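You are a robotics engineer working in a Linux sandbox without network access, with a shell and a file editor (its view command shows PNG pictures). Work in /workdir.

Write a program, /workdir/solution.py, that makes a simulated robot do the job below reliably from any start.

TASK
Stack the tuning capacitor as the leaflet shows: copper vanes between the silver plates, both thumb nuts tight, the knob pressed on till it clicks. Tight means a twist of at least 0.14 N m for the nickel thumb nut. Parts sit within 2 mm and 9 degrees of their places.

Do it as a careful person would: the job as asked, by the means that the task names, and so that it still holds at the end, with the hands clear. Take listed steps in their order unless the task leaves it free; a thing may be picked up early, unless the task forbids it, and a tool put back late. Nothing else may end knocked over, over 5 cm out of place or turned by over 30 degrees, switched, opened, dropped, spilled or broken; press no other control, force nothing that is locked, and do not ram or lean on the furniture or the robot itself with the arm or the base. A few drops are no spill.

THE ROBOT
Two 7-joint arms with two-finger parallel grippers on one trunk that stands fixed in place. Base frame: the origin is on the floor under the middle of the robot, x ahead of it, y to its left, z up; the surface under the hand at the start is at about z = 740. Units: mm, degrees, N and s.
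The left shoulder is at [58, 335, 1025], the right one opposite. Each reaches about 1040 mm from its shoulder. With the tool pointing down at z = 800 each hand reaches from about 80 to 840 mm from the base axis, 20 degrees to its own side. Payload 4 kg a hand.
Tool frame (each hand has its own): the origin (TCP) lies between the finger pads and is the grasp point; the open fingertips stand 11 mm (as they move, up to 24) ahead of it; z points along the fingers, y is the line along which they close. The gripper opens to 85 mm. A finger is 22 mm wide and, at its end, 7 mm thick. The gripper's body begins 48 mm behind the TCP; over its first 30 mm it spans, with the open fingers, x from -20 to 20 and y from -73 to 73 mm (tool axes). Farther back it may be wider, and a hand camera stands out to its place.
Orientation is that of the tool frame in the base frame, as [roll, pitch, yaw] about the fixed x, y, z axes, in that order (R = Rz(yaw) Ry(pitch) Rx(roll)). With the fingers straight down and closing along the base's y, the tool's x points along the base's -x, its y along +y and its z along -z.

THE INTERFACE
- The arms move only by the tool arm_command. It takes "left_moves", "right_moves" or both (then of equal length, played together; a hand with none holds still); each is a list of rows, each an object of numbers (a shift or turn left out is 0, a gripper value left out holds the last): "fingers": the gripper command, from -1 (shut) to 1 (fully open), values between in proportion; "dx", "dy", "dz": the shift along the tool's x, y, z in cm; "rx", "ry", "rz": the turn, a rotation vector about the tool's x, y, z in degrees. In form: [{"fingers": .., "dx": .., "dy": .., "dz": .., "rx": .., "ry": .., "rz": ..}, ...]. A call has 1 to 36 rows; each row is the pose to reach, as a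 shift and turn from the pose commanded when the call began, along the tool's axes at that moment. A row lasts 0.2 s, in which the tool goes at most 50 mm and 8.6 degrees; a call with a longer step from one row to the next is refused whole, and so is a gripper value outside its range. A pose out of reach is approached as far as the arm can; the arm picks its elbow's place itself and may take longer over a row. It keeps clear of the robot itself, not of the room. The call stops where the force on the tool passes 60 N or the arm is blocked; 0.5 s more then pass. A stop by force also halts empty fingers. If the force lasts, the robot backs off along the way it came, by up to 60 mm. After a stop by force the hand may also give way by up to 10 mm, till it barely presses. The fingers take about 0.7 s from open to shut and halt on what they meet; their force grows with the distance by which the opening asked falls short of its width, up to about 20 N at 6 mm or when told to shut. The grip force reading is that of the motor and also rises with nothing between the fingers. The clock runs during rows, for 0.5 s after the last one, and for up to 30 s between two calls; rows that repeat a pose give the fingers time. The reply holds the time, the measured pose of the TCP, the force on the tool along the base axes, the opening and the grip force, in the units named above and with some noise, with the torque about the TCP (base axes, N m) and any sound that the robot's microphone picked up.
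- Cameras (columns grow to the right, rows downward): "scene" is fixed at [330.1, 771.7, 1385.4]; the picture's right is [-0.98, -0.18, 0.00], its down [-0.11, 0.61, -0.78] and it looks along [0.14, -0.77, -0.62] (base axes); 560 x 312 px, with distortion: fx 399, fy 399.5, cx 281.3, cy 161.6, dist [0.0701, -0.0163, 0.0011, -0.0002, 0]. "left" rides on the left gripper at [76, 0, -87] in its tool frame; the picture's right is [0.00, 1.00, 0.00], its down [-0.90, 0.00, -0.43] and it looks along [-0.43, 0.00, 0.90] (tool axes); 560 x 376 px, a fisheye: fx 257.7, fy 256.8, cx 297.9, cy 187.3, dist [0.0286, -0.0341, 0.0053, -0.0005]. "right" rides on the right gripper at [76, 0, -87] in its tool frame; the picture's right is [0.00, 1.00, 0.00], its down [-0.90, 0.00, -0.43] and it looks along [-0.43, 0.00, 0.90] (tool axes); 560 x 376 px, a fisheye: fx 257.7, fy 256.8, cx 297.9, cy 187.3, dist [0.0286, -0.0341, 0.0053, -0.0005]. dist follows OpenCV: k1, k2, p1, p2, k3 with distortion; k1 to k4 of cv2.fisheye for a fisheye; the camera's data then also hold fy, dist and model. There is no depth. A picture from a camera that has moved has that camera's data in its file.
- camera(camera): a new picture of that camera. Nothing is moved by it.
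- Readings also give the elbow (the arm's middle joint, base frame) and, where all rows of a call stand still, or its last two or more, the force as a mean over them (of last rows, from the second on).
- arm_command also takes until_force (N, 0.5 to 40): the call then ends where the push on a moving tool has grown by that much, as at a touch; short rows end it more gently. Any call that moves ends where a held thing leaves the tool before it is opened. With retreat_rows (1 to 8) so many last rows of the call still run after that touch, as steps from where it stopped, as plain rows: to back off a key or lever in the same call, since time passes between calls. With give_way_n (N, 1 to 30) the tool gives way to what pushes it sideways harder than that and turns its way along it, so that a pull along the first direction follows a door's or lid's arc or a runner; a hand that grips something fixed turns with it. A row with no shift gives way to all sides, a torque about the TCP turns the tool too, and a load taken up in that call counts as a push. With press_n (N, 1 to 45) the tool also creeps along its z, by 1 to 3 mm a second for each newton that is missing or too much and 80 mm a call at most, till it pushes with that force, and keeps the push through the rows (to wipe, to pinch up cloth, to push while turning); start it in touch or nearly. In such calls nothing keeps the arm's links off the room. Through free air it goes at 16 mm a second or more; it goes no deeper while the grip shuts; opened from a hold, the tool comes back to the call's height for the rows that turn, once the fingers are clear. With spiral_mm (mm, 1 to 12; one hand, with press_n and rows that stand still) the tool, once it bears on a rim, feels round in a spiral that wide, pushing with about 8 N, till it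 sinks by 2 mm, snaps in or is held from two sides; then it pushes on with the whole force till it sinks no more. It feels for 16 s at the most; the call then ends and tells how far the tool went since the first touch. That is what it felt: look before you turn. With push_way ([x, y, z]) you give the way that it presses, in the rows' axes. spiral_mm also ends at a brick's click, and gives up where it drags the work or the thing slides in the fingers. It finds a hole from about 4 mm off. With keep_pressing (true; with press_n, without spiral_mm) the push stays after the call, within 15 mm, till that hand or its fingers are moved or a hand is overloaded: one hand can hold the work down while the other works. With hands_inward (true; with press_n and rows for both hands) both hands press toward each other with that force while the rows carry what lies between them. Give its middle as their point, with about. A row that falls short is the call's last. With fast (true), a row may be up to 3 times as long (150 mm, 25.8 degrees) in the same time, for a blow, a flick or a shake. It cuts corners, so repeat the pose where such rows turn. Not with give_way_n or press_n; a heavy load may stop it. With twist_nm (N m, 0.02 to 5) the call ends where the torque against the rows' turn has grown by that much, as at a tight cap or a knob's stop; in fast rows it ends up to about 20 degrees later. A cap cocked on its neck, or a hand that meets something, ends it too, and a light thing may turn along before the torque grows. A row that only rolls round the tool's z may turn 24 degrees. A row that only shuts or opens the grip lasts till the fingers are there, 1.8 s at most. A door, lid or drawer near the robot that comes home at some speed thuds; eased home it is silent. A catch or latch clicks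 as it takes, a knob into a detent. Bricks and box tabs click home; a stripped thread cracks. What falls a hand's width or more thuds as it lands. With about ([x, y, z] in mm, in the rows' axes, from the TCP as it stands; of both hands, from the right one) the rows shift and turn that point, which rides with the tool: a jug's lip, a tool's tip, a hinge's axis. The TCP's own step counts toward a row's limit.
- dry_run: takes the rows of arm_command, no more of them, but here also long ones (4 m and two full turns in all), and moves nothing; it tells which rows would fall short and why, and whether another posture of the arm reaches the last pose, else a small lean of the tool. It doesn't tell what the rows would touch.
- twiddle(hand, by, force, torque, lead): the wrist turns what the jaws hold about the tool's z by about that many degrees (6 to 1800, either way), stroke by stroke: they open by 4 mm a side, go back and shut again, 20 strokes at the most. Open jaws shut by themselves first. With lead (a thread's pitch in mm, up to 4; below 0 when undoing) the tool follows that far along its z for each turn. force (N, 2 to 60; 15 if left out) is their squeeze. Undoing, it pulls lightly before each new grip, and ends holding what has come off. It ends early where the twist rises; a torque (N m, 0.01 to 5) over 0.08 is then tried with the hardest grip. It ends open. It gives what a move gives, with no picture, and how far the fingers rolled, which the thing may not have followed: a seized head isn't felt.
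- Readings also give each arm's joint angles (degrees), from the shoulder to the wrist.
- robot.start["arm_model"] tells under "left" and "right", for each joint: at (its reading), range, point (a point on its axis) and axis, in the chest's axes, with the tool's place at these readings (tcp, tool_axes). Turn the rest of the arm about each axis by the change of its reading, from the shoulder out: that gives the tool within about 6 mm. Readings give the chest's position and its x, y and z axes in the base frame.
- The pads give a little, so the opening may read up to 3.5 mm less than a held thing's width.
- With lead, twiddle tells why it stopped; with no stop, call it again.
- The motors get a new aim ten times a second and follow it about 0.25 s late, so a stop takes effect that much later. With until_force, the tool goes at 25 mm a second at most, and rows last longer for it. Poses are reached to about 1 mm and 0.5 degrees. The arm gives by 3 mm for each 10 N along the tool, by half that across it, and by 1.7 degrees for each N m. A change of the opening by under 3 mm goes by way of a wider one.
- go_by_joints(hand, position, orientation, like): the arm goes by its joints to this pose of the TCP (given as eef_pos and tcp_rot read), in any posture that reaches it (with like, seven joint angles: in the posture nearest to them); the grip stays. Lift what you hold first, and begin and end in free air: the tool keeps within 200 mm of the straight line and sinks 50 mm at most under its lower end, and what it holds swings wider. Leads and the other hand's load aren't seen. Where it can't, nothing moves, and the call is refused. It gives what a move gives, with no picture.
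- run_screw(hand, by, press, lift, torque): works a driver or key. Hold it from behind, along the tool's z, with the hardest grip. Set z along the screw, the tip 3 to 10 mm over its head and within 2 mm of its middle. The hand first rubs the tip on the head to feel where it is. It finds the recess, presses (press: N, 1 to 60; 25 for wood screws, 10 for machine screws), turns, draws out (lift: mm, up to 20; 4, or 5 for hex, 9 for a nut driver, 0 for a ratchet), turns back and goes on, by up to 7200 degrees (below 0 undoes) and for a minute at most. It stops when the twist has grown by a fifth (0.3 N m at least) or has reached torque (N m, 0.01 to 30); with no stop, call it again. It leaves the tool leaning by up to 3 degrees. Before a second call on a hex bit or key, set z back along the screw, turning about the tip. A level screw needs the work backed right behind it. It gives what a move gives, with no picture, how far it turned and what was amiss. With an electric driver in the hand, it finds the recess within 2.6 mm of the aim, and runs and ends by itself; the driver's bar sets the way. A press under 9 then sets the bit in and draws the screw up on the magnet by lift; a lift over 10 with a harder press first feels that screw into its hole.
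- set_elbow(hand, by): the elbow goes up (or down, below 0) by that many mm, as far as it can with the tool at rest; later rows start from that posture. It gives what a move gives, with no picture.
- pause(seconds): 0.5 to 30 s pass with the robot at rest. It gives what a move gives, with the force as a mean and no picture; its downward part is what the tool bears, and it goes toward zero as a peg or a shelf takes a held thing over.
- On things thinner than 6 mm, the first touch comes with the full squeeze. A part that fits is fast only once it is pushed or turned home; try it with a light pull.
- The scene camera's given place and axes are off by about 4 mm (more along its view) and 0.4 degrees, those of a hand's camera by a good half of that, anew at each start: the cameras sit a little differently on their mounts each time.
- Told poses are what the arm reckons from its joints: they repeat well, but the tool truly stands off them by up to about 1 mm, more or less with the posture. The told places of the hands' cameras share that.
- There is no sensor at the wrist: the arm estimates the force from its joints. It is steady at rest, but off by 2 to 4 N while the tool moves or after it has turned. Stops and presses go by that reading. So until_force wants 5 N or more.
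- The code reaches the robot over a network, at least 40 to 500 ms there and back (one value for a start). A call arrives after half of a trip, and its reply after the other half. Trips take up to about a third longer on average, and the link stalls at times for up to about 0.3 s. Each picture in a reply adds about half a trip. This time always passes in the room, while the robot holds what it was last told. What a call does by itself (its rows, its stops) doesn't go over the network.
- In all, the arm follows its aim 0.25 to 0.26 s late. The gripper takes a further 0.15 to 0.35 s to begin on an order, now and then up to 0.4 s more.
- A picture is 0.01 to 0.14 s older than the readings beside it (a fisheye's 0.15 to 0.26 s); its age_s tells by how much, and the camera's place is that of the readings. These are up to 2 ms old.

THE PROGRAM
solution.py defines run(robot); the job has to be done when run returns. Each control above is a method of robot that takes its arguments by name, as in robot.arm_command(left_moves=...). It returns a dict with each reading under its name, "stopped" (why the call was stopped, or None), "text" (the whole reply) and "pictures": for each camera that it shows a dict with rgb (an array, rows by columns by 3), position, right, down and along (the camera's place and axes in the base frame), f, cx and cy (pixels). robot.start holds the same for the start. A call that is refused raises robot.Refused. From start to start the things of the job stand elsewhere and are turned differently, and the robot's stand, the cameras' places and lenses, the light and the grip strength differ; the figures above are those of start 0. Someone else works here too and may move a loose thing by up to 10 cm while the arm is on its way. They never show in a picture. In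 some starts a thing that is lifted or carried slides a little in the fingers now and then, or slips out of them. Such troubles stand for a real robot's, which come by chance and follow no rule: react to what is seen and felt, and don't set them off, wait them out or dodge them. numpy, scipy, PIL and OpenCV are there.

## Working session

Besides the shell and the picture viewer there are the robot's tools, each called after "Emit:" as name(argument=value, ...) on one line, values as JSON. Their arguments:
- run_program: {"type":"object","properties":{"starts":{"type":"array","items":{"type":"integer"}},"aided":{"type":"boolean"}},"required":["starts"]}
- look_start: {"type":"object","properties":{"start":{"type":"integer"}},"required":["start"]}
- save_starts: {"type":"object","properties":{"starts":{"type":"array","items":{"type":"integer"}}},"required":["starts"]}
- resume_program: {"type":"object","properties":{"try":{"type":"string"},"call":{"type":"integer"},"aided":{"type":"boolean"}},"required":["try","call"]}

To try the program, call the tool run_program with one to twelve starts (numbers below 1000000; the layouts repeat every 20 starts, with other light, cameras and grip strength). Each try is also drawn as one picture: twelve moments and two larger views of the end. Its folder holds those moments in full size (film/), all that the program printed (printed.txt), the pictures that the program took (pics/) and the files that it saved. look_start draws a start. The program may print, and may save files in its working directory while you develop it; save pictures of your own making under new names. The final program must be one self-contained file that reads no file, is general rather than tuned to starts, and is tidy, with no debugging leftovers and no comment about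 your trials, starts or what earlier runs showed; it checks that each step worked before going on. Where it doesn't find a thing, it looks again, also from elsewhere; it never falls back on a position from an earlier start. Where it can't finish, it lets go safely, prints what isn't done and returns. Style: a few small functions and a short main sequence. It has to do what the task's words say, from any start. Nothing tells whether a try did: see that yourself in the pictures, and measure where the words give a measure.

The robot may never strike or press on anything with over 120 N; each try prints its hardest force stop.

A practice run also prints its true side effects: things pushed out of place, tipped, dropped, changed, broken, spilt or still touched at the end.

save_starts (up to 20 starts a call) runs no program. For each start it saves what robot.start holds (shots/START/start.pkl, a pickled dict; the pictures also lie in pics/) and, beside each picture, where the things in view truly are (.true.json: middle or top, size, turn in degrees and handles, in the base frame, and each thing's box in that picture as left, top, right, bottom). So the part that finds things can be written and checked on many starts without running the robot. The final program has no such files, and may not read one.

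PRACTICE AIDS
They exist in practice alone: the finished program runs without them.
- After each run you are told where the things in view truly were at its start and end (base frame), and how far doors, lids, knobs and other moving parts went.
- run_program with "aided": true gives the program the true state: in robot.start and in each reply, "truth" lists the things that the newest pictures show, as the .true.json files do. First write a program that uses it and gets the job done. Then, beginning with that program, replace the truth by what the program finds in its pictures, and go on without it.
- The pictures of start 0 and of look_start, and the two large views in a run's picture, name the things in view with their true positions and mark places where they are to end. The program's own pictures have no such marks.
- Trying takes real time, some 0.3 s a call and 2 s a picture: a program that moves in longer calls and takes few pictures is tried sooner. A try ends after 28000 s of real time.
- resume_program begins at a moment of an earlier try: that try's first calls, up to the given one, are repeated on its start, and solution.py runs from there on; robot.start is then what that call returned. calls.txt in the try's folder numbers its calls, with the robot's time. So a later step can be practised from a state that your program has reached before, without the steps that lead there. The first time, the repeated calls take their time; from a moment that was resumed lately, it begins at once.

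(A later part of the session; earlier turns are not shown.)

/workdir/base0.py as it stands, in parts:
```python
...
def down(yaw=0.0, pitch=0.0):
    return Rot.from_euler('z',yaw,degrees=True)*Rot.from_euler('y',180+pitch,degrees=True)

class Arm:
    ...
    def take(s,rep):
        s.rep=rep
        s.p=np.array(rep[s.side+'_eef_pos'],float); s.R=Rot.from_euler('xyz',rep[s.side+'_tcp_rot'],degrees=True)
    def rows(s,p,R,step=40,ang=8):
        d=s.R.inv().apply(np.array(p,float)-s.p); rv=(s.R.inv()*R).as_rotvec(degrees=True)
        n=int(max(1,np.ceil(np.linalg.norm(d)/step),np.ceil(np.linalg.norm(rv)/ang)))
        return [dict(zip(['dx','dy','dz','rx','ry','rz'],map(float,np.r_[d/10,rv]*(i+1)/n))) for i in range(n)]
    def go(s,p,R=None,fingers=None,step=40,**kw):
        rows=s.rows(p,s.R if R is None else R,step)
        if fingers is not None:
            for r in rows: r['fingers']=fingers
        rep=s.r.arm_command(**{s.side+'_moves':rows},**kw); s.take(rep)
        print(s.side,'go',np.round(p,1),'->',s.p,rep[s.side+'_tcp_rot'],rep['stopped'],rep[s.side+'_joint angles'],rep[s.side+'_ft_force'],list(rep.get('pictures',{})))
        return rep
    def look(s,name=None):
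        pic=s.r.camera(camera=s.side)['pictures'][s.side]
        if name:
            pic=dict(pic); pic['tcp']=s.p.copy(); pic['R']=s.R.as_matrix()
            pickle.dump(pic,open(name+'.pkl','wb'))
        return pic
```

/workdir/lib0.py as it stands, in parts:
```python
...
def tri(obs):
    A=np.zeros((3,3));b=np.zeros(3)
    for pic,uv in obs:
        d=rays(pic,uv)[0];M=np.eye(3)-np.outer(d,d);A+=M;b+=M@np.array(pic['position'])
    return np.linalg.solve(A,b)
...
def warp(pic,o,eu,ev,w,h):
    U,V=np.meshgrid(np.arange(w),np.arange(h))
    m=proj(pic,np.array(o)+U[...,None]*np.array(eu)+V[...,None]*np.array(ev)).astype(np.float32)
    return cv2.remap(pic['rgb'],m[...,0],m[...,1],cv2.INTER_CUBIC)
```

View /workdir/v/p1.png

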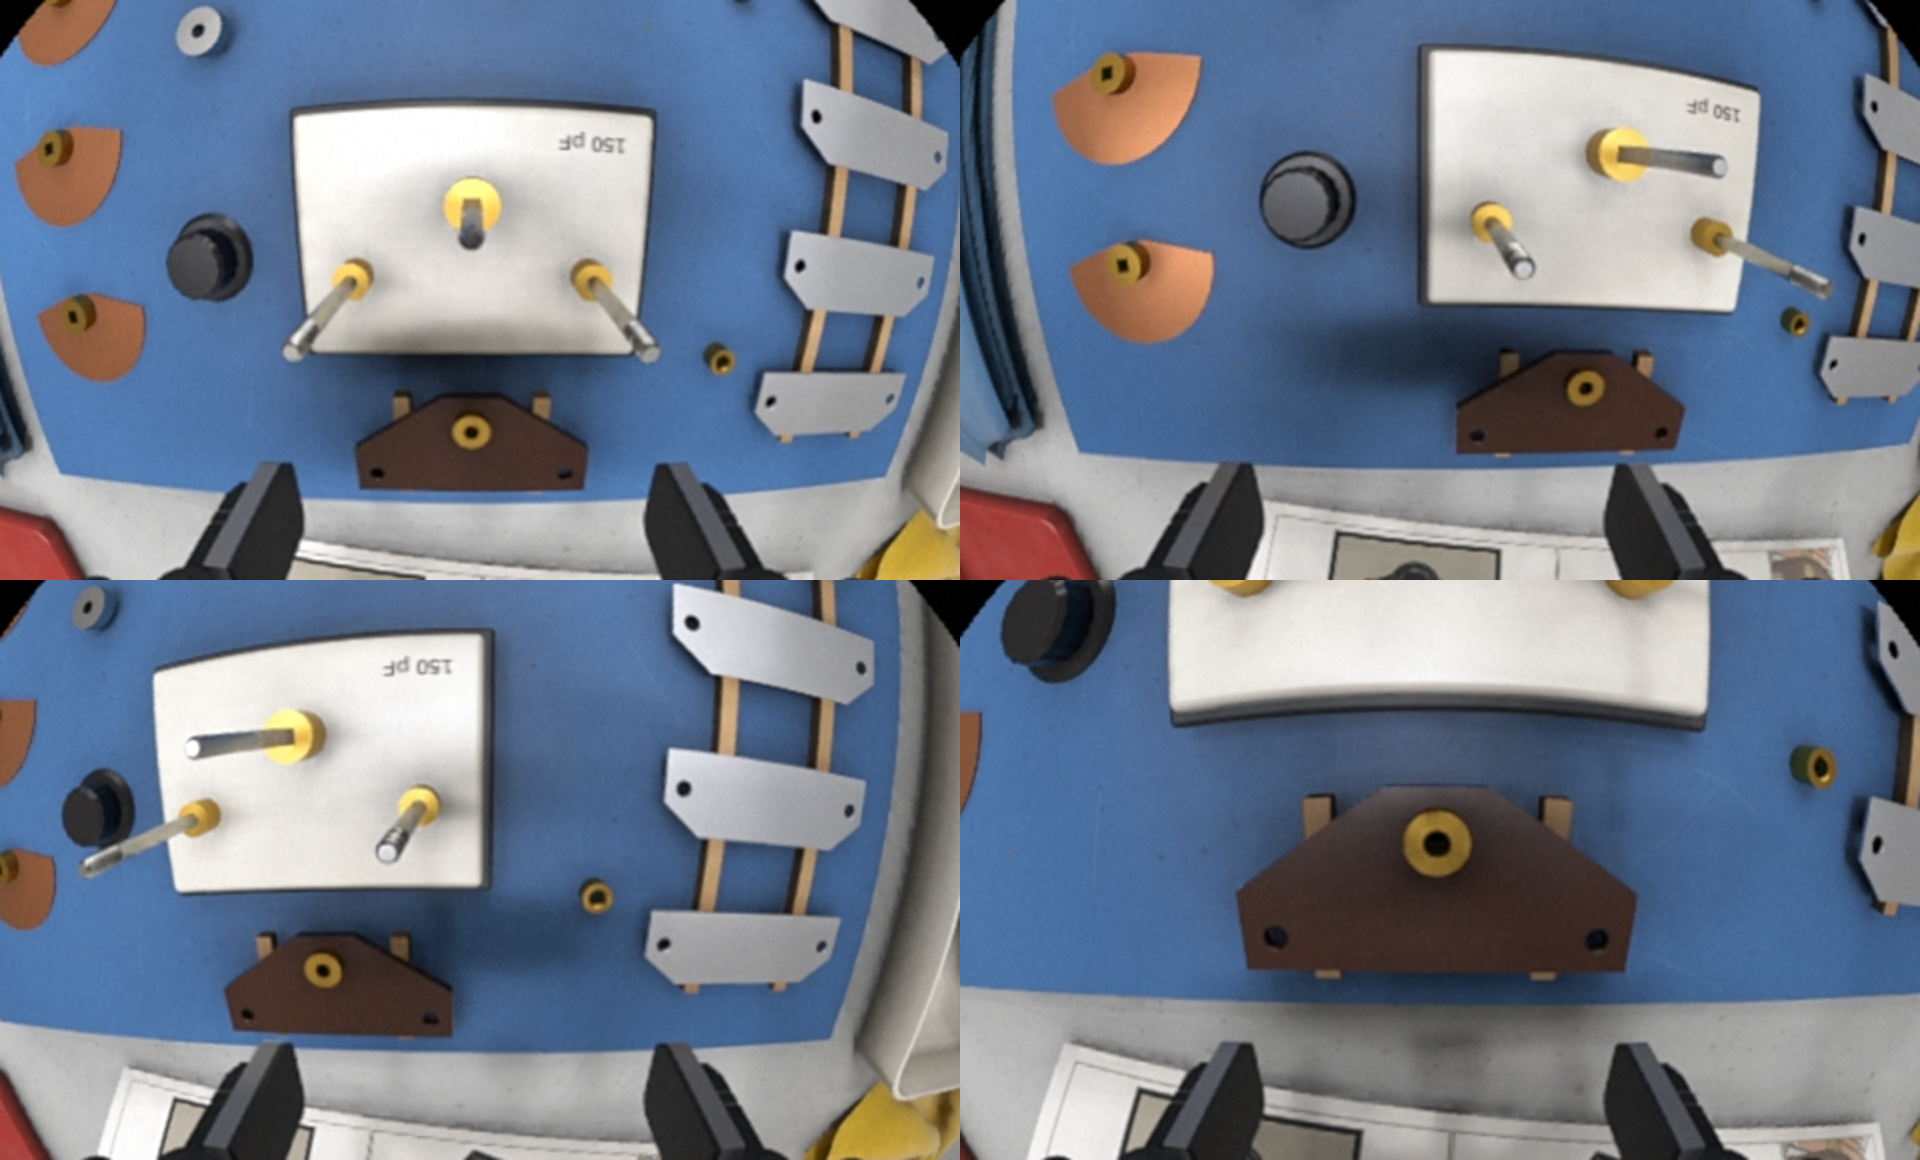

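View /workdir/v/p2.png

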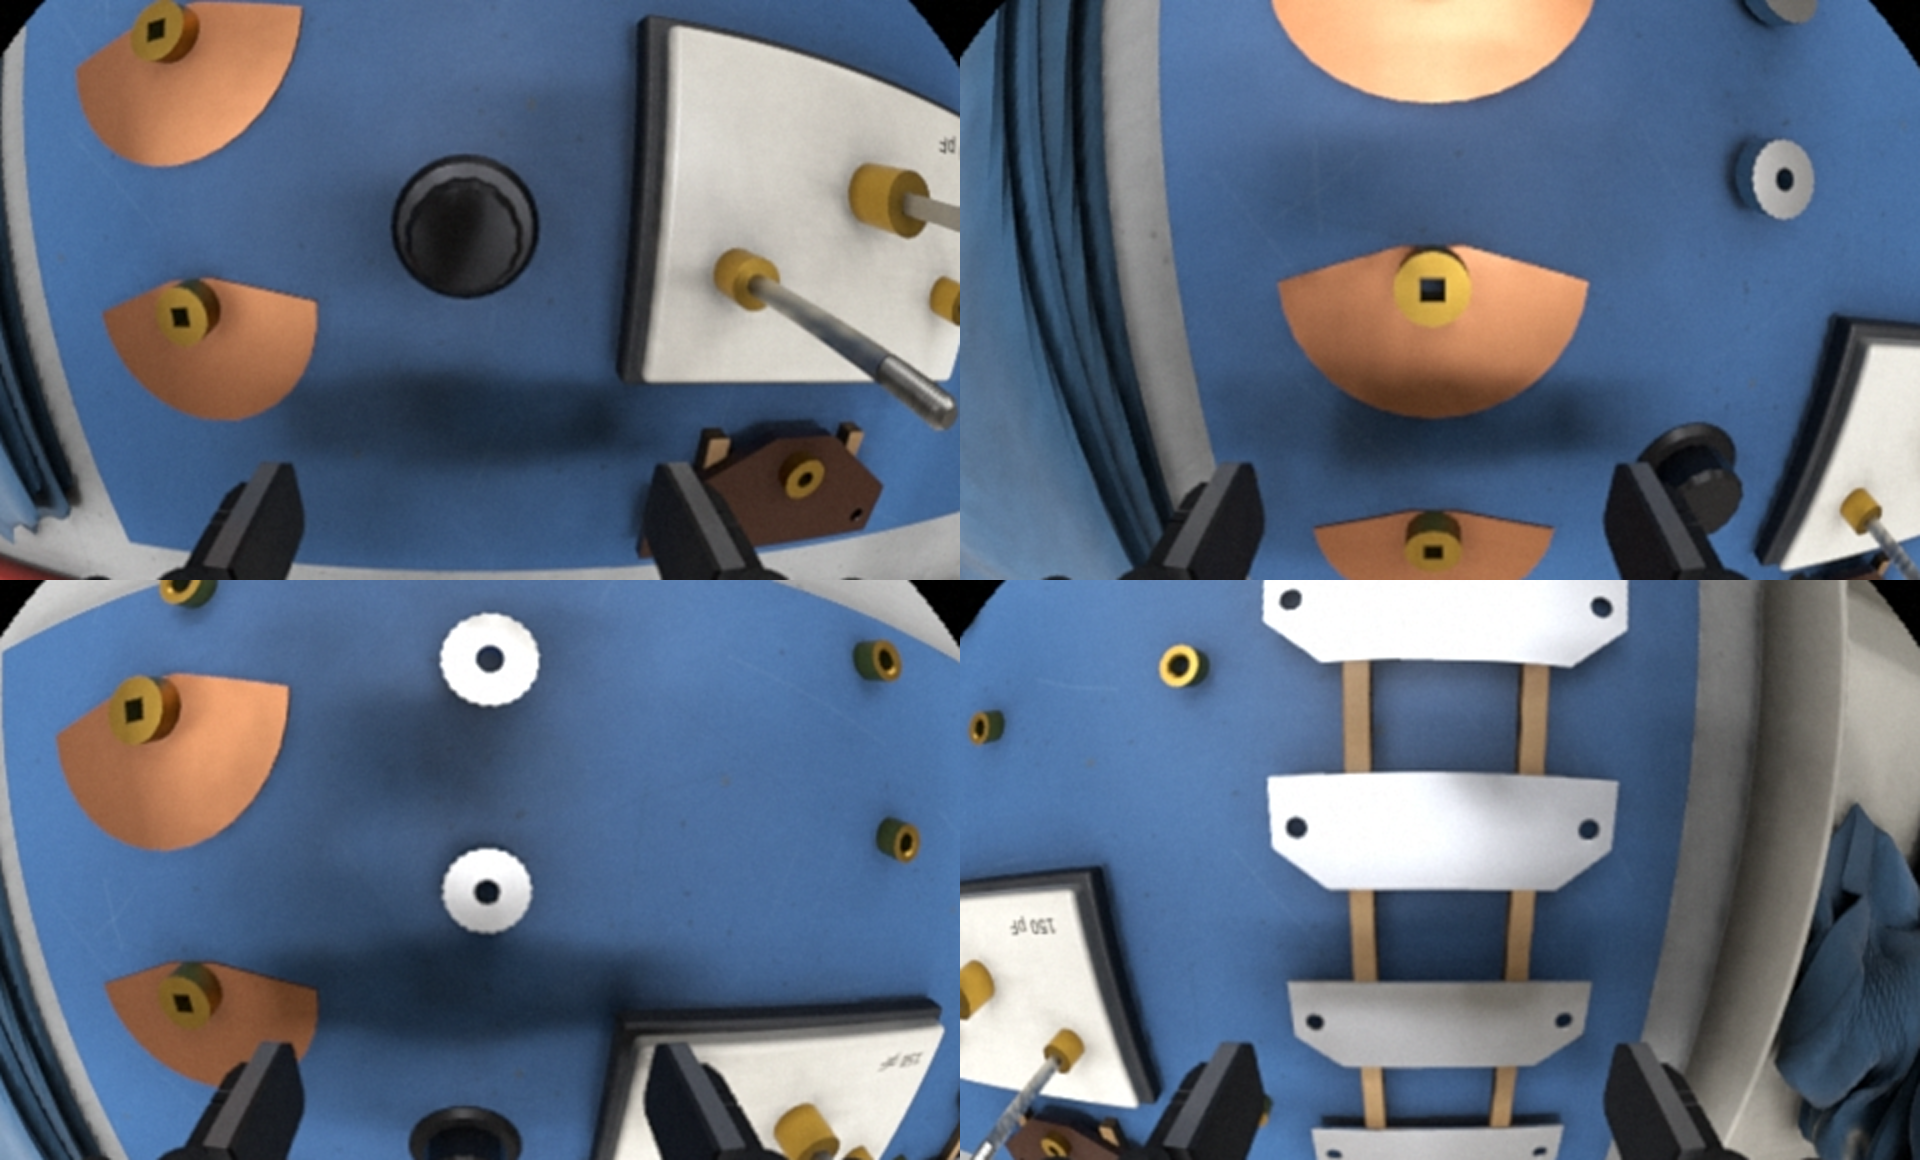

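```bash
cd /workdir; cat > kin0.py <<'EOF'
import numpy as np
from scipy.spatial.transform import Rotation as Rot
class Kin:
    def __init__(s,start,side):
        m=start['arm_model'][side]; C=np.array(start['chest axes']).T; c=np.array(start['chest position'])
        s.q0=np.array(m['at']); s.lim=np.array(m['range'])
        s.pt=np.array(m['point'])@C.T+c; s.ax=np.array(m['axis'])@C.T; s.ax/=np.linalg.norm(s.ax,axis=1)[:,None]
        s.tcp=C@m['tcp']+c; s.R0=C@np.array(m['tool_axes']).T
    def fk(s,q):
        R=np.eye(3);t=np.zeros(3);pts=[];axs=[]
        for p,a,d in zip(s.pt,s.ax,np.radians(q-s.q0)):
            pts.append(R@p+t);axs.append(R@a)
            Q=Rot.from_rotvec(a*d).as_matrix(); t=t+R@(p-Q@p); R=R@Q
        return R@s.tcp+t,R@s.R0,np.array(pts),np.array(axs)
EOF
python3 -c "
from kin0 import *
import pickle
np.set_printoptions(precision=1,suppress=True)
d=pickle.load(open('shots/0/start.pkl','rb'))
for side in ['left','right']:
    k=Kin(d,side)
    for q in [[0,0,0,0,0,0,0],[0,40,0,90,0,50,0],[0,40,0,90,0,50,180],[30,40,0,90,0,50,0],[0,40,0,90,0,50,30]]:
        p,R,pts,ax=k.fk(np.array(q,float)); print(side,q,p,Rot.from_matrix(R).as_euler('xyz',degrees=True))
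    print(k.fk(np.zeros(7))[2])
"
python3 -c "
from lib0 import *
import pickle
np.set_printoptions(precision=1,suppress=True)
P=[pickle.load(open(f'runs/003_start0/part{k}.pkl','rb')) for k in range(9)]
def px(x,y): return np.array([(x%960+0.5)/2-0.5+60,(y%580+.5)/2-.5])
print('rodR tip',tri([(P[0],px(293,352)),(P[1],px(1524,268)),(P[2],px(84,870)),(P[4],px(948,420))]))
print('rodL tip',tri([(P[0],px(650,353)),(P[1],px(1828,291)),(P[2],px(386,853))]))
print('shaft tip',tri([(P[0],px(471,238)),(P[1],px(1719,166)),(P[2],px(193,747))]))
print('rodR collar',tri([(P[0],px(349,280)),(P[1],px(1493,222)),(P[2],px(196,818)),(P[4],px(757,283))]))
print('rodL collar',tri([(P[0],px(594,281)),(P[1],px(1718,238)),(P[2],px(417,806))]))
print('shaft collar',tri([(P[0],px(472,207)),(P[1],px(1626,154)),(P[2],px(287,737))]))
print('bush',tri([(P[0],px(471,432)),(P[1],px(1585,388)),(P[2],px(322,971)),(P[3],px(1437,844)),(P[4],px(804,479))]))
print('top hole',tri([(P[0],px(377,473)),(P[1],px(1477,436)),(P[2],px(247,1015)),(P[3],px(1276,937))]))
print('top hole',tri([(P[0],px(565,473)),(P[1],px(1662,433)),(P[2],px(431,1019)),(P[3],px(1597,940))]))
print('base c',tri([(P[0],px(295,116)),(P[1],px(1429,51)),(P[2],px(154,674)),(P[4],px(675,27))]))
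print('base c',tri([(P[0],px(651,117)),(P[1],px(1759,92)),(P[2],px(482,633))]))
print('base c',tri([(P[1],px(1428,302)),(P[2],px(177,892)),(P[4],px(644,380))]))
print('nut',tri([(P[0],px(198,31)),(P[5],px(1785,179)),(P[6],px(487,891))]))
print('knob',tri([(P[0],px(196,267)),(P[1],px(1296,203)),(P[4],px(464,236))]))
print('hub',tri([(P[0],px(48,149)),(P[1],px(1107,73)),(P[4],px(156,29)),(P[5],px(1432,290)),(P[6],px(183,1003))]))
"

```

```text
left [0, 0, 0, 0, 0, 0, 0] [  59.8  328.6 2069.6] [   0.    0. -180.]
left [0, 40, 0, 90, 0, 50, 0] [571.1 328.8 835.7] [-180.   -0.    0.]
left [0, 40, 0, 90, 0, 50, 180] [571.1 328.8 835.7] [ 180.    0. -180.]
left [30, 40, 0, 90, 0, 50, 0] [502.   73.3 835.7] [-180.   -0.  -30.]
left [0, 40, 0, 90, 0, 50, 30] [571.1 328.8 835.7] [-180.   -0.  -30.]
[[  59.9  329.9  896.5]
 [  59.9  335.3 1024.9]
 [  59.8  341.7 1235.2]
 [  59.8  335.3 1445.7]
 [  59.8  329.  1654.2]
 [  59.8  328.8 1760.1]
 [  59.8  328.6 1927.6]]
right [0, 0, 0, 0, 0, 0, 0] [  60.1 -328.7 2069.5] [  -0.   -0. -180.]
right [0, 40, 0, 90, 0, 50, 0] [ 571.3 -328.4  835.7] [-180.    0.    0.]
right [0, 40, 0, 90, 0, 50, 180] [ 571.5 -328.4  835.7] [ 180.   -0. -180.]
right [30, 40, 0, 90, 0, 50, 0] [502.  -73.1 835.7] [-180.    0.   30.]
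right [0, 40, 0, 90, 0, 50, 30] [ 571.3 -328.5  835.7] [-180.   -0.   30.]
[[  60.1 -330.1  896.5]
 [  60.1 -335.5 1024.9]
 [  60.2 -341.8 1235.3]
 [  60.1 -335.5 1445.6]
 [  60.1 -329.1 1654.1]
 [  60.1 -328.9 1760. ]
 [  60.1 -328.7 1927.4]]
rodR tip [472.6  39.8 854.1]
rodL tip [472.9 129.3 854.4]
shaft tip [444.5  84.7 856.9]
rodR collar [472.1  40.  785.5]
rodL collar [472.3 129.3 786.7]
shaft collar [444.7  84.9 792.4]
bush [542.8  84.  776.7]
top hole [570.8  38.7 769. ]
top hole [570.8 129.2 769.6]
base c [409.2  18.  773.1]
base c [409.1 152.  773.4]
base c [506.   17.  772.7]
nut [364.6 -27.1 767.2]
knob [466.1 -33.6 771.2]
hub [ 399.1 -120.4  766. ]
```

```bash
cd /workdir; cat base0.py > solution.py; cat >> solution.py <<'EOF'

def run(robot):
    np.set_printoptions(precision=2,suppress=True)
    L=Arm(robot,'left'); Rr=Arm(robot,'right')
    def cmd(A,rows,**kw):
        rep=robot.arm_command(**{A.side+'_moves':rows},**kw); A.take(rep)
        print(rows[-1],len(rows),A.p,rep[A.side+'_tcp_rot'],rep[A.side+'_width'],rep[A.side+'_finger_force'],rep[A.side+'_ft_force'],rep['t'],rep['stopped'])
        return rep
    def joints(A,p,R,like):
        rep=robot.go_by_joints(hand=A.side,position=list(map(float,p)),orientation=list(map(float,R.as_euler('xyz',degrees=True))),like=like); A.take(rep)
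        print('J',A.p,rep[A.side+'_joint angles'],rep['t'],rep['stopped'])
    joints(L,[420,85,950],down(-90),[35,25,0,90,0,65,-120])
    for i in range(3): cmd(L,[{}])
    for i in range(3):
        rep=robot.pause(seconds=1); L.take(rep); print(L.p)
    for i in range(6): cmd(L,[{'dx':0.03}])
    for i in range(6): cmd(L,[{'dx':-0.03}])
    for i in range(4): cmd(L,[{'dy':0.1}])
    for i in range(4): cmd(L,[{'dy':-0.1},{'dy':-0.1},{'dy':-0.1}])
    for i in range(3): cmd(L,[{'dz':1}]); cmd(L,[{}]); cmd(L,[{'dz':-1}]); cmd(L,[{}])
    # right camera looks at left gripper from the side
    joints(L,[420,20,950],down(-90),[35,25,0,90,0,65,-120])
    z=np.array([0,1,0.]); x=np.array([0,0,1.]); 
    R=Rot.from_matrix(np.c_[x,np.cross(z,x),z])*Rot.from_euler('y',-10,degrees=True)
    Rr.go([420,-300,1000],Rr.R)
    Rr.go([420,-300,950],R)
    cam=np.array([420,-190,1020.]); Rr.go(cam-R.apply([76,0,-87]),R)
    k=0
    def both(tag):
        Rr.take(L.rep); Rr.look('R_'+tag); L.look('L_'+tag); pickle.dump(L.rep,open('rep_'+tag+'.pkl','wb'))
    for f in [1,0.2,-0.3,-0.6,-1]:
        cmd(L,[{'fingers':f}]); both(f'f{f}')
    L.go([420,20,950],down(0)); both('side_shut')
    cmd(L,[{'fingers':-0.3}]); both('side_mid')
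    cmd(L,[{'fingers':1}]); both('side_open')
    L.go([420,150,950],down(-90))
    # side views of the frame with the right camera
    for i,(c,t) in enumerate([([460,-70,920],[460,40,840]),([420,-60,900],[445,85,840])]):
        L.go([420,330,950],down(-90))
        z=np.array(t,float)-c; z/=np.linalg.norm(z); y=np.cross(z,[0,0,1.]); y/=np.linalg.norm(y); 
        y=-y; x=np.cross(y,z)
        print(x,y,z)
        R=Rot.from_matrix(np.c_[x,y,z])
        if x[2]<0: R=R*Rot.from_euler('z',180,degrees=True)
        R=R*Rot.from_euler('y',25,degrees=True)
        p=np.array(c)-R.apply([76,0,-87]); print(p,R.as_matrix())
EOF
```

```text
(no output)
```

Emit:
run_program(starts=[0])

```text
start 0: the program ran to its end; ended at 94 s after 70 calls; force stops 0; side effects: none; picture: runs/004_start0/film.png
truly, at the start (base frame, mm): capacitor frame middle [456.0, 85.0, 802.0], turned -90.0 degrees; fixed plate middle [325.0, 280.0, 761.0], turned -90.0 degrees; brass spacer middle [512.0, 202.0, 756.0], turned -178.0 degrees; brass spacer middle [287.0, 88.0, 756.0], turned 138.0 degrees; copper moving vane middle [326.0, -120.0, 757.0], turned -90.0 degrees; fixed plate middle [395.0, 280.0, 761.0], turned -90.0 degrees; brass spacer middle [259.0, 43.0, 745.0], turned 17.0 degrees; brass spacer middle [276.0, -106.0, 756.0], turned -81.0 degrees; copper moving vane middle [414.0, -120.0, 757.0], turned -90.0 degrees; fixed plate middle [465.0, 280.0, 761.0], turned -90.0 degrees; brass spacer middle [242.0, 296.0, 745.0], turned -60.0 degrees; brass spacer middle [342.0, 106.0, 756.0], turned 83.0 degrees; copper moving vane middle [502.0, -120.0, 757.0], turned -90.0 degrees; fixed plate middle [535.0, 280.0, 761.0], turned -90.0 degrees; brass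 spacer middle [276.0, 218.0, 756.0], turned 110.0 degrees; brass spacer middle [339.0, 199.0, 756.0], turned 153.0 degrees
truly, at the end (base frame, mm): capacitor frame middle [456.0, 85.0, 802.0], turned -90.0 degrees; fixed plate middle [325.0, 280.0, 761.0], turned -90.0 degrees; brass spacer middle [512.0, 202.0, 756.0], turned -178.0 degrees; brass spacer middle [287.0, 88.0, 756.0], turned 138.0 degrees; copper moving vane middle [326.0, -120.0, 757.0], turned -90.0 degrees; fixed plate middle [395.0, 280.0, 761.0], turned -90.0 degrees; brass spacer middle [259.0, 43.0, 745.0], turned 17.0 degrees; brass spacer middle [276.0, -106.0, 756.0], turned -81.0 degrees; copper moving vane middle [414.0, -120.0, 757.0], turned -90.0 degrees; fixed plate middle [465.0, 280.0, 761.0], turned -90.0 degrees; brass spacer middle [242.0, 296.0, 745.0], turned -60.0 degrees; brass spacer middle [342.0, 106.0, 756.0], turned 83.0 degrees; copper moving vane middle [502.0, -120.0, 757.0], turned -90.0 degrees; fixed plate middle [535.0, 280.0, 761.0], turned -90.0 degrees; brass spacer middle [276.0, 218.0, 756.0], turned 110.0 degrees; brass spacer middle [339.0, 199.0, 756.0], turned 153.0 degrees
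9, 0.0, 90.0] 85.1 0.0 [0.3, -2.0, 0.4] 51.8 None
{} 1 [419.7  85.2 950. ] [-179.9, -0.1, 90.0] 85.1 0.1 [0.0, -1.9, 0.4] 52.8 None
{'dz': 1} 1 [420.2  84.8 940.2] [-179.9, -0.1, 90.0] 85.1 0.0 [-0.6, -2.2, 0.7] 53.8 None
{} 1 [420.1  84.9 940.2] [-179.9, 0.0, 90.0] 85.1 0.1 [-1.1, -1.8, 1.1] 54.8 None
{'dz': -1} 1 [419.8  85.1 950.1] [-179.9, 0.0, 90.0] 85.1 0.1 [0.1, -1.7, 0.5] 55.8 None
{} 1 [419.9  85.  949.9] [-179.9, -0.1, 90.0] 85.1 0.0 [-0.3, -1.7, 0.5] 56.9 None
J [420.4  19.8 949.4] [42.7, 27.5, 3.2, 88.7, -1.6, 64.1, -129.2] 58.2 None
right go [ 420 -300 1000] -> [ 419.1 -300.   999.5] [179.9, 0.2, -180.0] None [-42.1, 19.4, -60.9, 103.0, 18.1, 68.1, 155.8] [0.4, 1.4, 0.8] []
right go [ 420 -300  950] -> [ 420.3 -300.3  950.6] [-177.5, -80.1, 87.3] None [-65.5, 62.0, -45.1, 104.4, -30.4, 71.7, 135.0] [0.5, 1.4, -2.9] []
right go [ 420.  -117.5  930. ] -> [ 419.9 -118.1  929.5] [178.8, -79.7, 91.3] None [-50.0, 68.0, -53.9, 119.7, -46.2, 40.3, 145.6] [0.6, 0.9, -3.6] []
{'fingers': 1} 1 [420.5  20.2 949.7] [-179.9, -0.1, 90.0] 85.1 0.0 [-0.4, -2.1, 0.4] 67.0 None
{'fingers': 0.2} 1 [420.5  20.2 949.8] [-179.9, -0.1, 90.0] 51.3 0.1 [0.2, -2.4, 0.4] 69.6 None
{'fingers': -0.3} 1 [420.5  20.3 949.8] [-179.9, 0.0, 90.0] 29.3 0.1 [0.5, -2.1, 0.2] 72.0 None
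{'fingers': -0.6} 1 [420.4  20.3 949.8] [-179.9, -0.1, 90.0] 17.2 0.0 [0.4, -2.9, 0.4] 74.3 None
{'fingers': -1} 1 [420.4  20.3 949.8] [-179.9, -0.1, 90.0] 0.0 14.3 [0.4, -2.5, 0.3] 76.7 None
left go [420  20 950] -> [419.5  19.2 950.3] [-179.8, 0.3, 179.9] None [84.2, 51.7, 87.1, 91.0, -52.0, 86.9, -175.1] [-0.5, 1.4, 1.0] []
{'fingers': -0.3} 1 [419.6  19.5 950.4] [-179.8, 0.2, 179.9] 29.9 0.0 [-0.6, 1.7, 1.1] 83.7 None
{'fingers': 1} 1 [419.6  19.6 950.4] [-179.8, 0.2, 179.9] 85.1 0.0 [-0.3, 1.6, 1.2] 86.7 None
left go [420 150 950] -> [419.8 149.6 950.3] [-179.8, 0.3, 90.0] None [72.6, 30.0, 68.6, 104.3, -30.7, 67.1, -83.9] [0.4, -2.0, 0.9] []
left go [420 330 950] -> [419.2 331.1 950.7] [179.8, -0.1, 90.0] None [52.0, 23.2, 70.4, 112.0, -24.8, 62.0, -61.0] [-0.4, -2.3, 0.3] []
[ 0.   -0.59 -0.81] [-1.  0. -0.] [ 0.    0.81 -0.59]
[460.     0.86 828.76] [[ 0.    1.    0.  ]
 [ 0.19  0.    0.98]
 [ 0.98  0.   -0.19]]
left go [420 330 950] -> [420.6 329.5 950.2] [-179.8, -0.3, 90.1] None [51.7, 23.8, 70.2, 111.4, -24.9, 62.6, -61.2] [0.0, -2.5, 0.4] []
[-0.06 -0.37 -0.93] [-0.99  0.17 -0.  ] [ 0.16  0.91 -0.38]
[435.4   29.31 828.37] [[-0.01  0.99  0.17]
 [-0.05 -0.17  0.98]
 [ 1.    0.    0.05]]
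```

```bash
cd /workdir; head -38 runs/004_start0/printed.txt | cut -c1-130; python3 -c "
from lib0 import *
import pickle
T=[pickle.load(open(f'runs/004_start0/R_{k}.pkl','rb'))['rgb'][:,:,::-1] for k in ['f1','f0.2','f-0.3','f-0.6','side_shut','side_open']]
T=[cv2.resize(t[:330,140:460],None,fx=2,fy=2,interpolation=cv2.INTER_CUBIC) for t in T]
cv2.imwrite('v/p1.png',np.vstack([np.hstack(T[0:3]),np.hstack(T[3:6])]))
"
```

```text
J [420.   85.1 949.9] [36.5, 22.5, 3.4, 96.8, -1.5, 60.9, -122.6] 14.3 None
{} 1 [420.   85.1 949.8] [-179.9, -0.1, 90.0] 85.1 0.1 [-2.4, -1.6, -0.2] 15.3 None
{} 1 [420.   85.1 949.9] [-179.9, 0.0, 90.0] 85.1 0.0 [-2.5, -1.7, -0.4] 16.3 None
{} 1 [420.   85.1 949.9] [-179.9, -0.1, 90.0] 85.1 0.2 [-2.5, -1.6, -0.2] 17.3 None
[420.   85.1 949.9]
[420.   85.1 949.9]
[420.   85.1 949.9]
{'dx': 0.03} 1 [420.   85.1 949.9] [-179.9, -0.1, 90.0] 85.1 0.1 [-2.9, -1.9, 0.1] 23.8 None
{'dx': 0.03} 1 [420.   85.1 949.9] [-179.9, 0.0, 90.0] 85.1 0.1 [-2.6, -2.0, 0.3] 24.8 None
{'dx': 0.03} 1 [419.8  86.  949.9] [-179.9, 0.0, 90.0] 85.1 0.1 [-2.2, -2.5, 0.2] 25.8 None
{'dx': 0.03} 1 [419.7  85.9 949.9] [-179.9, -0.1, 90.0] 85.1 0.0 [-1.9, -2.5, 0.4] 26.8 None
{'dx': 0.03} 1 [419.8  85.9 949.9] [-179.9, -0.1, 90.0] 85.1 0.1 [-2.1, -2.3, 0.4] 27.8 None
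{'dx': 0.03} 1 [419.6  87.  949.9] [-179.9, 0.0, 90.0] 85.1 0.1 [-0.9, -1.9, 0.5] 28.9 None
{'dx': -0.03} 1 [419.6  86.8 950. ] [-179.9, 0.0, 90.0] 85.1 0.0 [-1.2, -1.5, 0.5] 29.9 None
{'dx': -0.03} 1 [419.8  85.7 949.8] [-179.9, -0.1, 90.0] 85.1 0.0 [-1.2, -1.3, 0.4] 30.9 None
{'dx': -0.03} 1 [419.8  85.8 949.8] [-179.9, -0.1, 90.0] 85.1 0.1 [-1.5, -1.3, 0.8] 31.9 None
{'dx': -0.03} 1 [419.8  85.8 949.8] [-179.9, -0.1, 90.0] 85.1 0.2 [-1.6, -1.1, 0.4] 32.9 None
{'dx': -0.03} 1 [419.7  84.9 949.9] [-179.9, -0.1, 90.0] 85.1 0.0 [-1.7, -0.9, 0.4] 33.9 None
{'dx': -0.03} 1 [419.7  85.  949.8] [-179.9, -0.1, 90.0] 85.1 0.0 [-1.6, -0.9, 0.5] 35.0 None
{'dy': 0.1} 1 [421.   85.1 949.9] [-179.9, 0.0, 90.0] 85.1 0.0 [-1.7, -0.6, 0.6] 36.0 None
{'dy': 0.1} 1 [421.9  85.4 949.8] [-179.9, 0.0, 90.0] 85.1 0.0 [-1.5, -1.4, 0.1] 37.0 None
{'dy': 0.1} 1 [423.5  84.3 949.8] [-179.9, -0.1, 90.0] 85.1 0.1 [-1.8, -1.3, 0.1] 38.0 None
{'dy': 0.1} 1 [424.1  85.1 949.8] [-179.9, 0.0, 90.0] 85.1 0.0 [-1.4, -1.2, -0.1] 39.0 None
{'dy': -0.1} 3 [423.   84.5 949.8] [-179.9, 0.0, 90.0] 85.1 0.0 [-0.7, -1.6, -0.4] 40.4 None
{'dy': -0.1} 3 [422.1  85.3 949.9] [-179.9, 0.0, 90.0] 85.1 0.1 [-0.3, -1.4, 0.4] 41.8 None
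{'dy': -0.1} 3 [420.9  85.2 949.9] [-179.9, 0.0, 90.0] 85.1 0.1 [0.5, -1.5, 0.7] 43.3 None
{'dy': -0.1} 3 [420.   84.8 949.7] [-179.9, 0.0, 90.0] 85.1 0.1 [0.3, -1.5, 1.3] 44.7 None
{'dz': 1} 1 [420.   84.8 939.9] [-179.8, -0.1, 90.0] 85.1 0.1 [1.3, -2.0, 1.8] 45.7 None
{} 1 [420.   84.8 940.3] [-179.9, 0.0, 90.0] 85.1 0.0 [1.3, -2.2, 1.3] 46.7 None
{'dz': -1} 1 [419.4  85.3 949.9] [-179.9, 0.0, 90.0] 85.1 0.1 [1.1, -2.0, 0.3] 47.7 None
{} 1 [419.5  85.2 949.6] [-179.9, -0.1, 90.0] 85.1 0.1 [0.5, -2.0, 0.1] 48.7 None
{'dz': 1} 1 [419.5  85.  939.9] [-179.8, -0.1, 90.0] 85.1 0.1 [0.6, -2.6, 1.6] 49.8 None
{} 1 [419.7  84.9 940.1] [-179.9, 0.0, 90.0] 85.1 0.1 [0.4, -2.6, 1.3] 50.8 None
{'dz': -1} 1 [419.6  85.3 950.3] [-179.9, 0.0, 90.0] 85.1 0.0 [0.3, -2.0, 0.4] 51.8 None
{} 1 [419.7  85.2 950. ] [-179.9, -0.1, 90.0] 85.1 0.1 [0.0, -1.9, 0.4] 52.8 None
{'dz': 1} 1 [420.2  84.8 940.2] [-179.9, -0.1, 90.0] 85.1 0.0 [-0.6, -2.2, 0.7] 53.8 None
{} 1 [420.1  84.9 940.2] [-179.9, 0.0, 90.0] 85.1 0.1 [-1.1, -1.8, 1.1] 54.8 None
{'dz': -1} 1 [419.8  85.1 950.1] [-179.9, 0.0, 90.0] 85.1 0.1 [0.1, -1.7, 0.5] 55.8 None
```

View /workdir/v/p1.png

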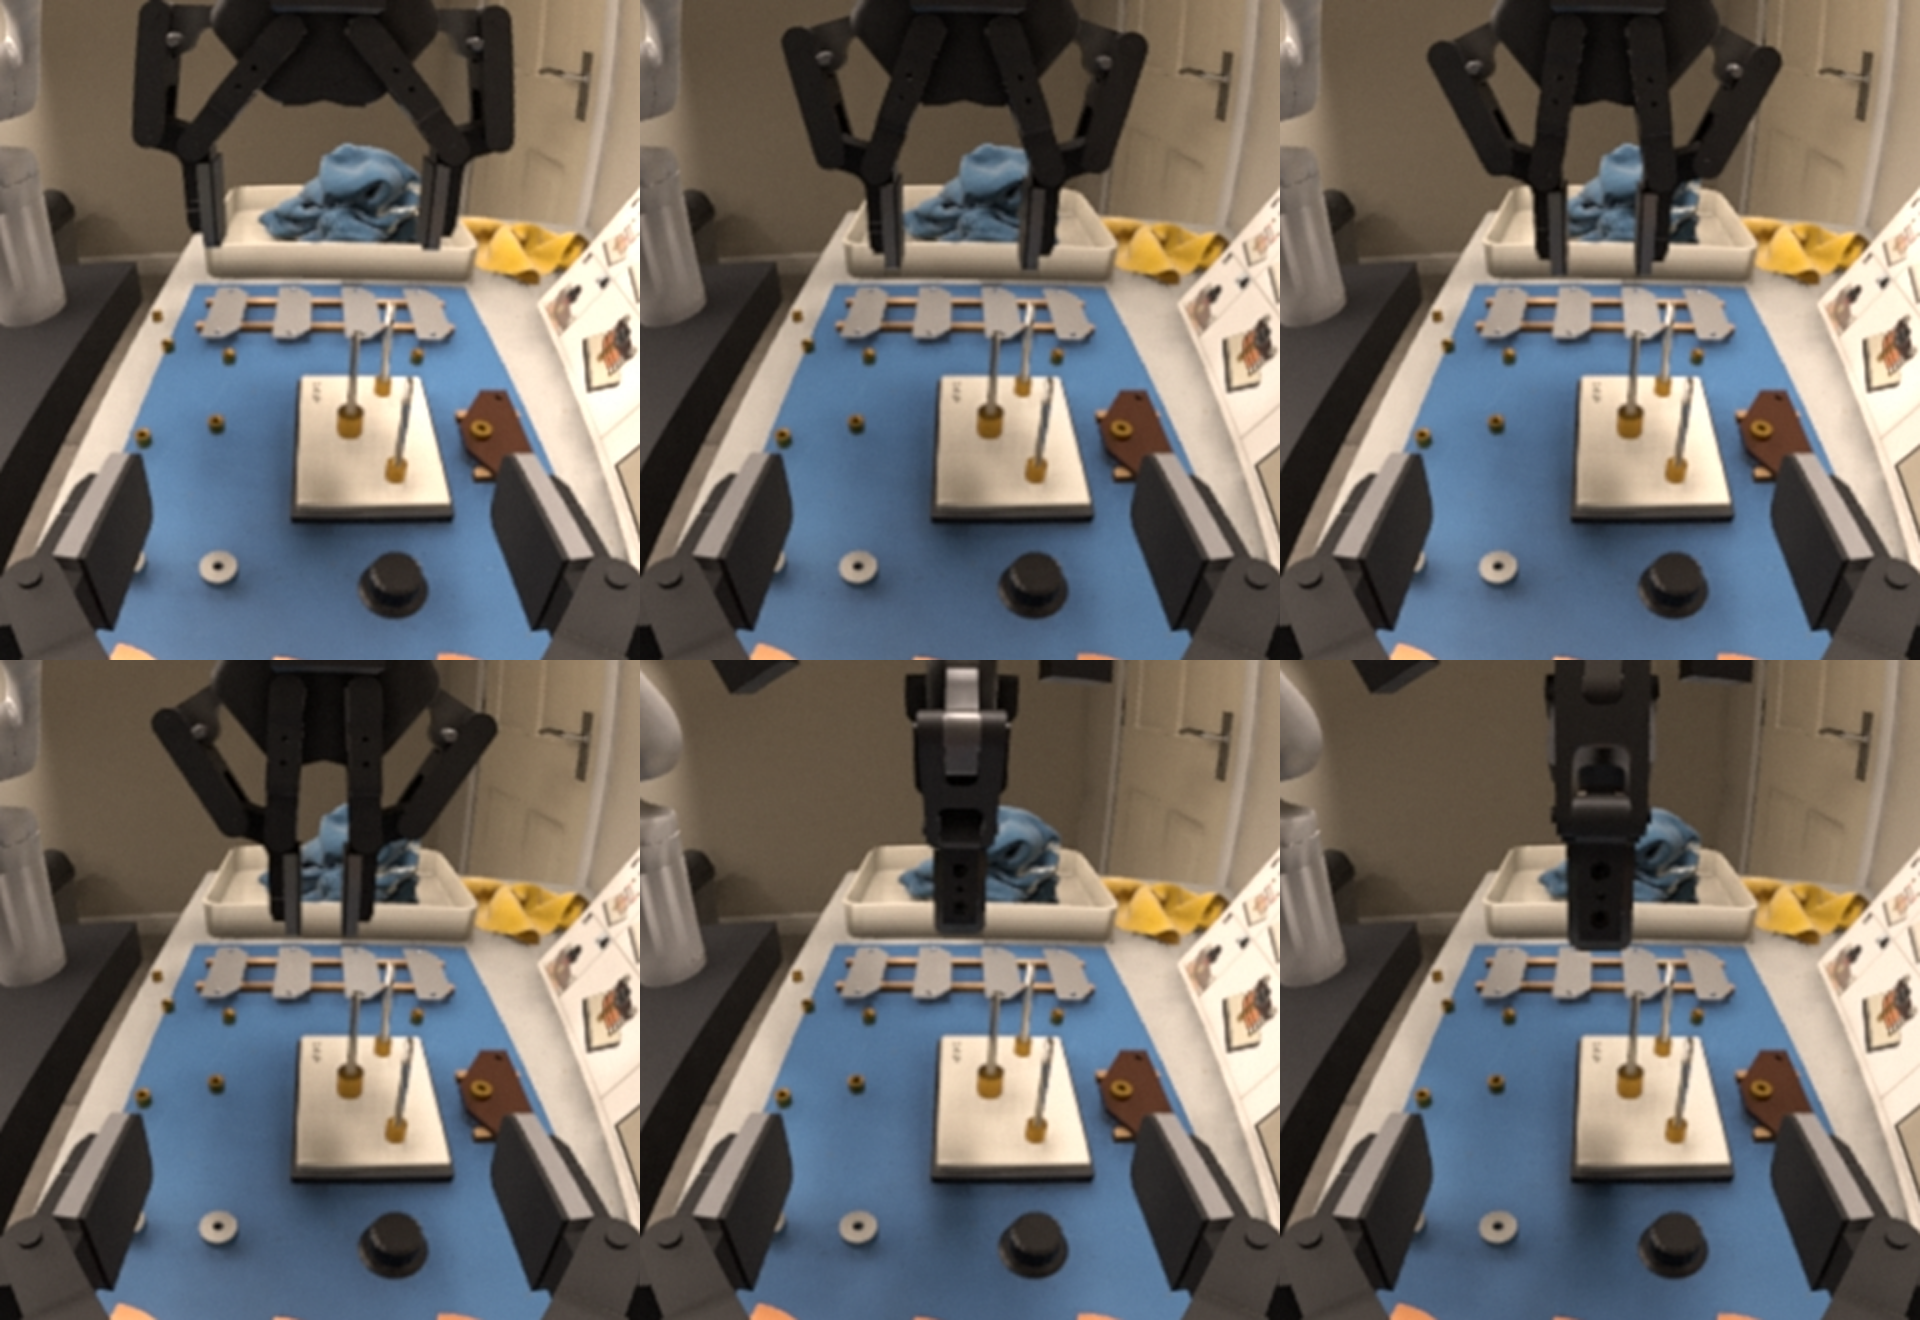

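```bash
cd /workdir; cat >> lib0.py <<'EOF'
def grid(im,s,step=10,x0=0,y0=0):
    im=np.ascontiguousarray(im)
    h,w=im.shape[:2]
    for v in range(int(np.ceil(x0/step))*step,int(x0+w*s)+1,step):
        x=int(round((v-x0)/s)); im[::6,min(x,w-1)]=(0,255,255); cv2.putText(im,str(v),(x+1,10),0,0.35,(0,0,255),1)
    for v in range(int(np.ceil(y0/step))*step,int(y0+h*s)+1,step):
        y=int(round((v-y0)/s)); im[min(y,h-1),::6]=(0,255,255); cv2.putText(im,str(v),(0,y-1),0,0.35,(0,0,255),1)
    return im
EOF
python3 -c "
from lib0 import *
import pickle
T=[]
for k in ['f0.2','f-0.6','side_shut']:
    p=pickle.load(open(f'runs/004_start0/R_{k}.pkl','rb')); rep=pickle.load(open(f'runs/004_start0/rep_{k}.pkl','rb'))
    t=np.array(rep['left_eef_pos']); s=0.3
    p['rgb']=(255*(p['rgb']/255.)**0.55).astype(np.uint8)
    im=warp(p,t+[-95,-11 if k!='side_shut' else 0,110],[s,0,0],[0,0,-s],630,480)[:,:,::-1]
    T.append(grid(im,s,10,-95,-110))
cv2.imwrite('v/p1.png',np.hstack(T))
P=[pickle.load(open(f'runs/003_start0/part{k}.pkl','rb')) for k in range(9)]
T=[]
s=0.2
for k,c,z in [(7,(395,280),761.5),(5,(404,-120),752.5),(3,(556,85),766),(4,(466,-33),753),(6,(366,-28),761),(8,(342,106),761)]:
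    im=warp(P[k],[c[0]-40,c[1]-60,z],[0,s,0],[s,0,0],600,400)[:,:,::-1]
    T.append(grid(im,s,10,-60,-40))
cv2.imwrite('v/p2.png',np.vstack([np.hstack(T[:3]),np.hstack(T[3:])]))
"
```

```text
(no output)
```

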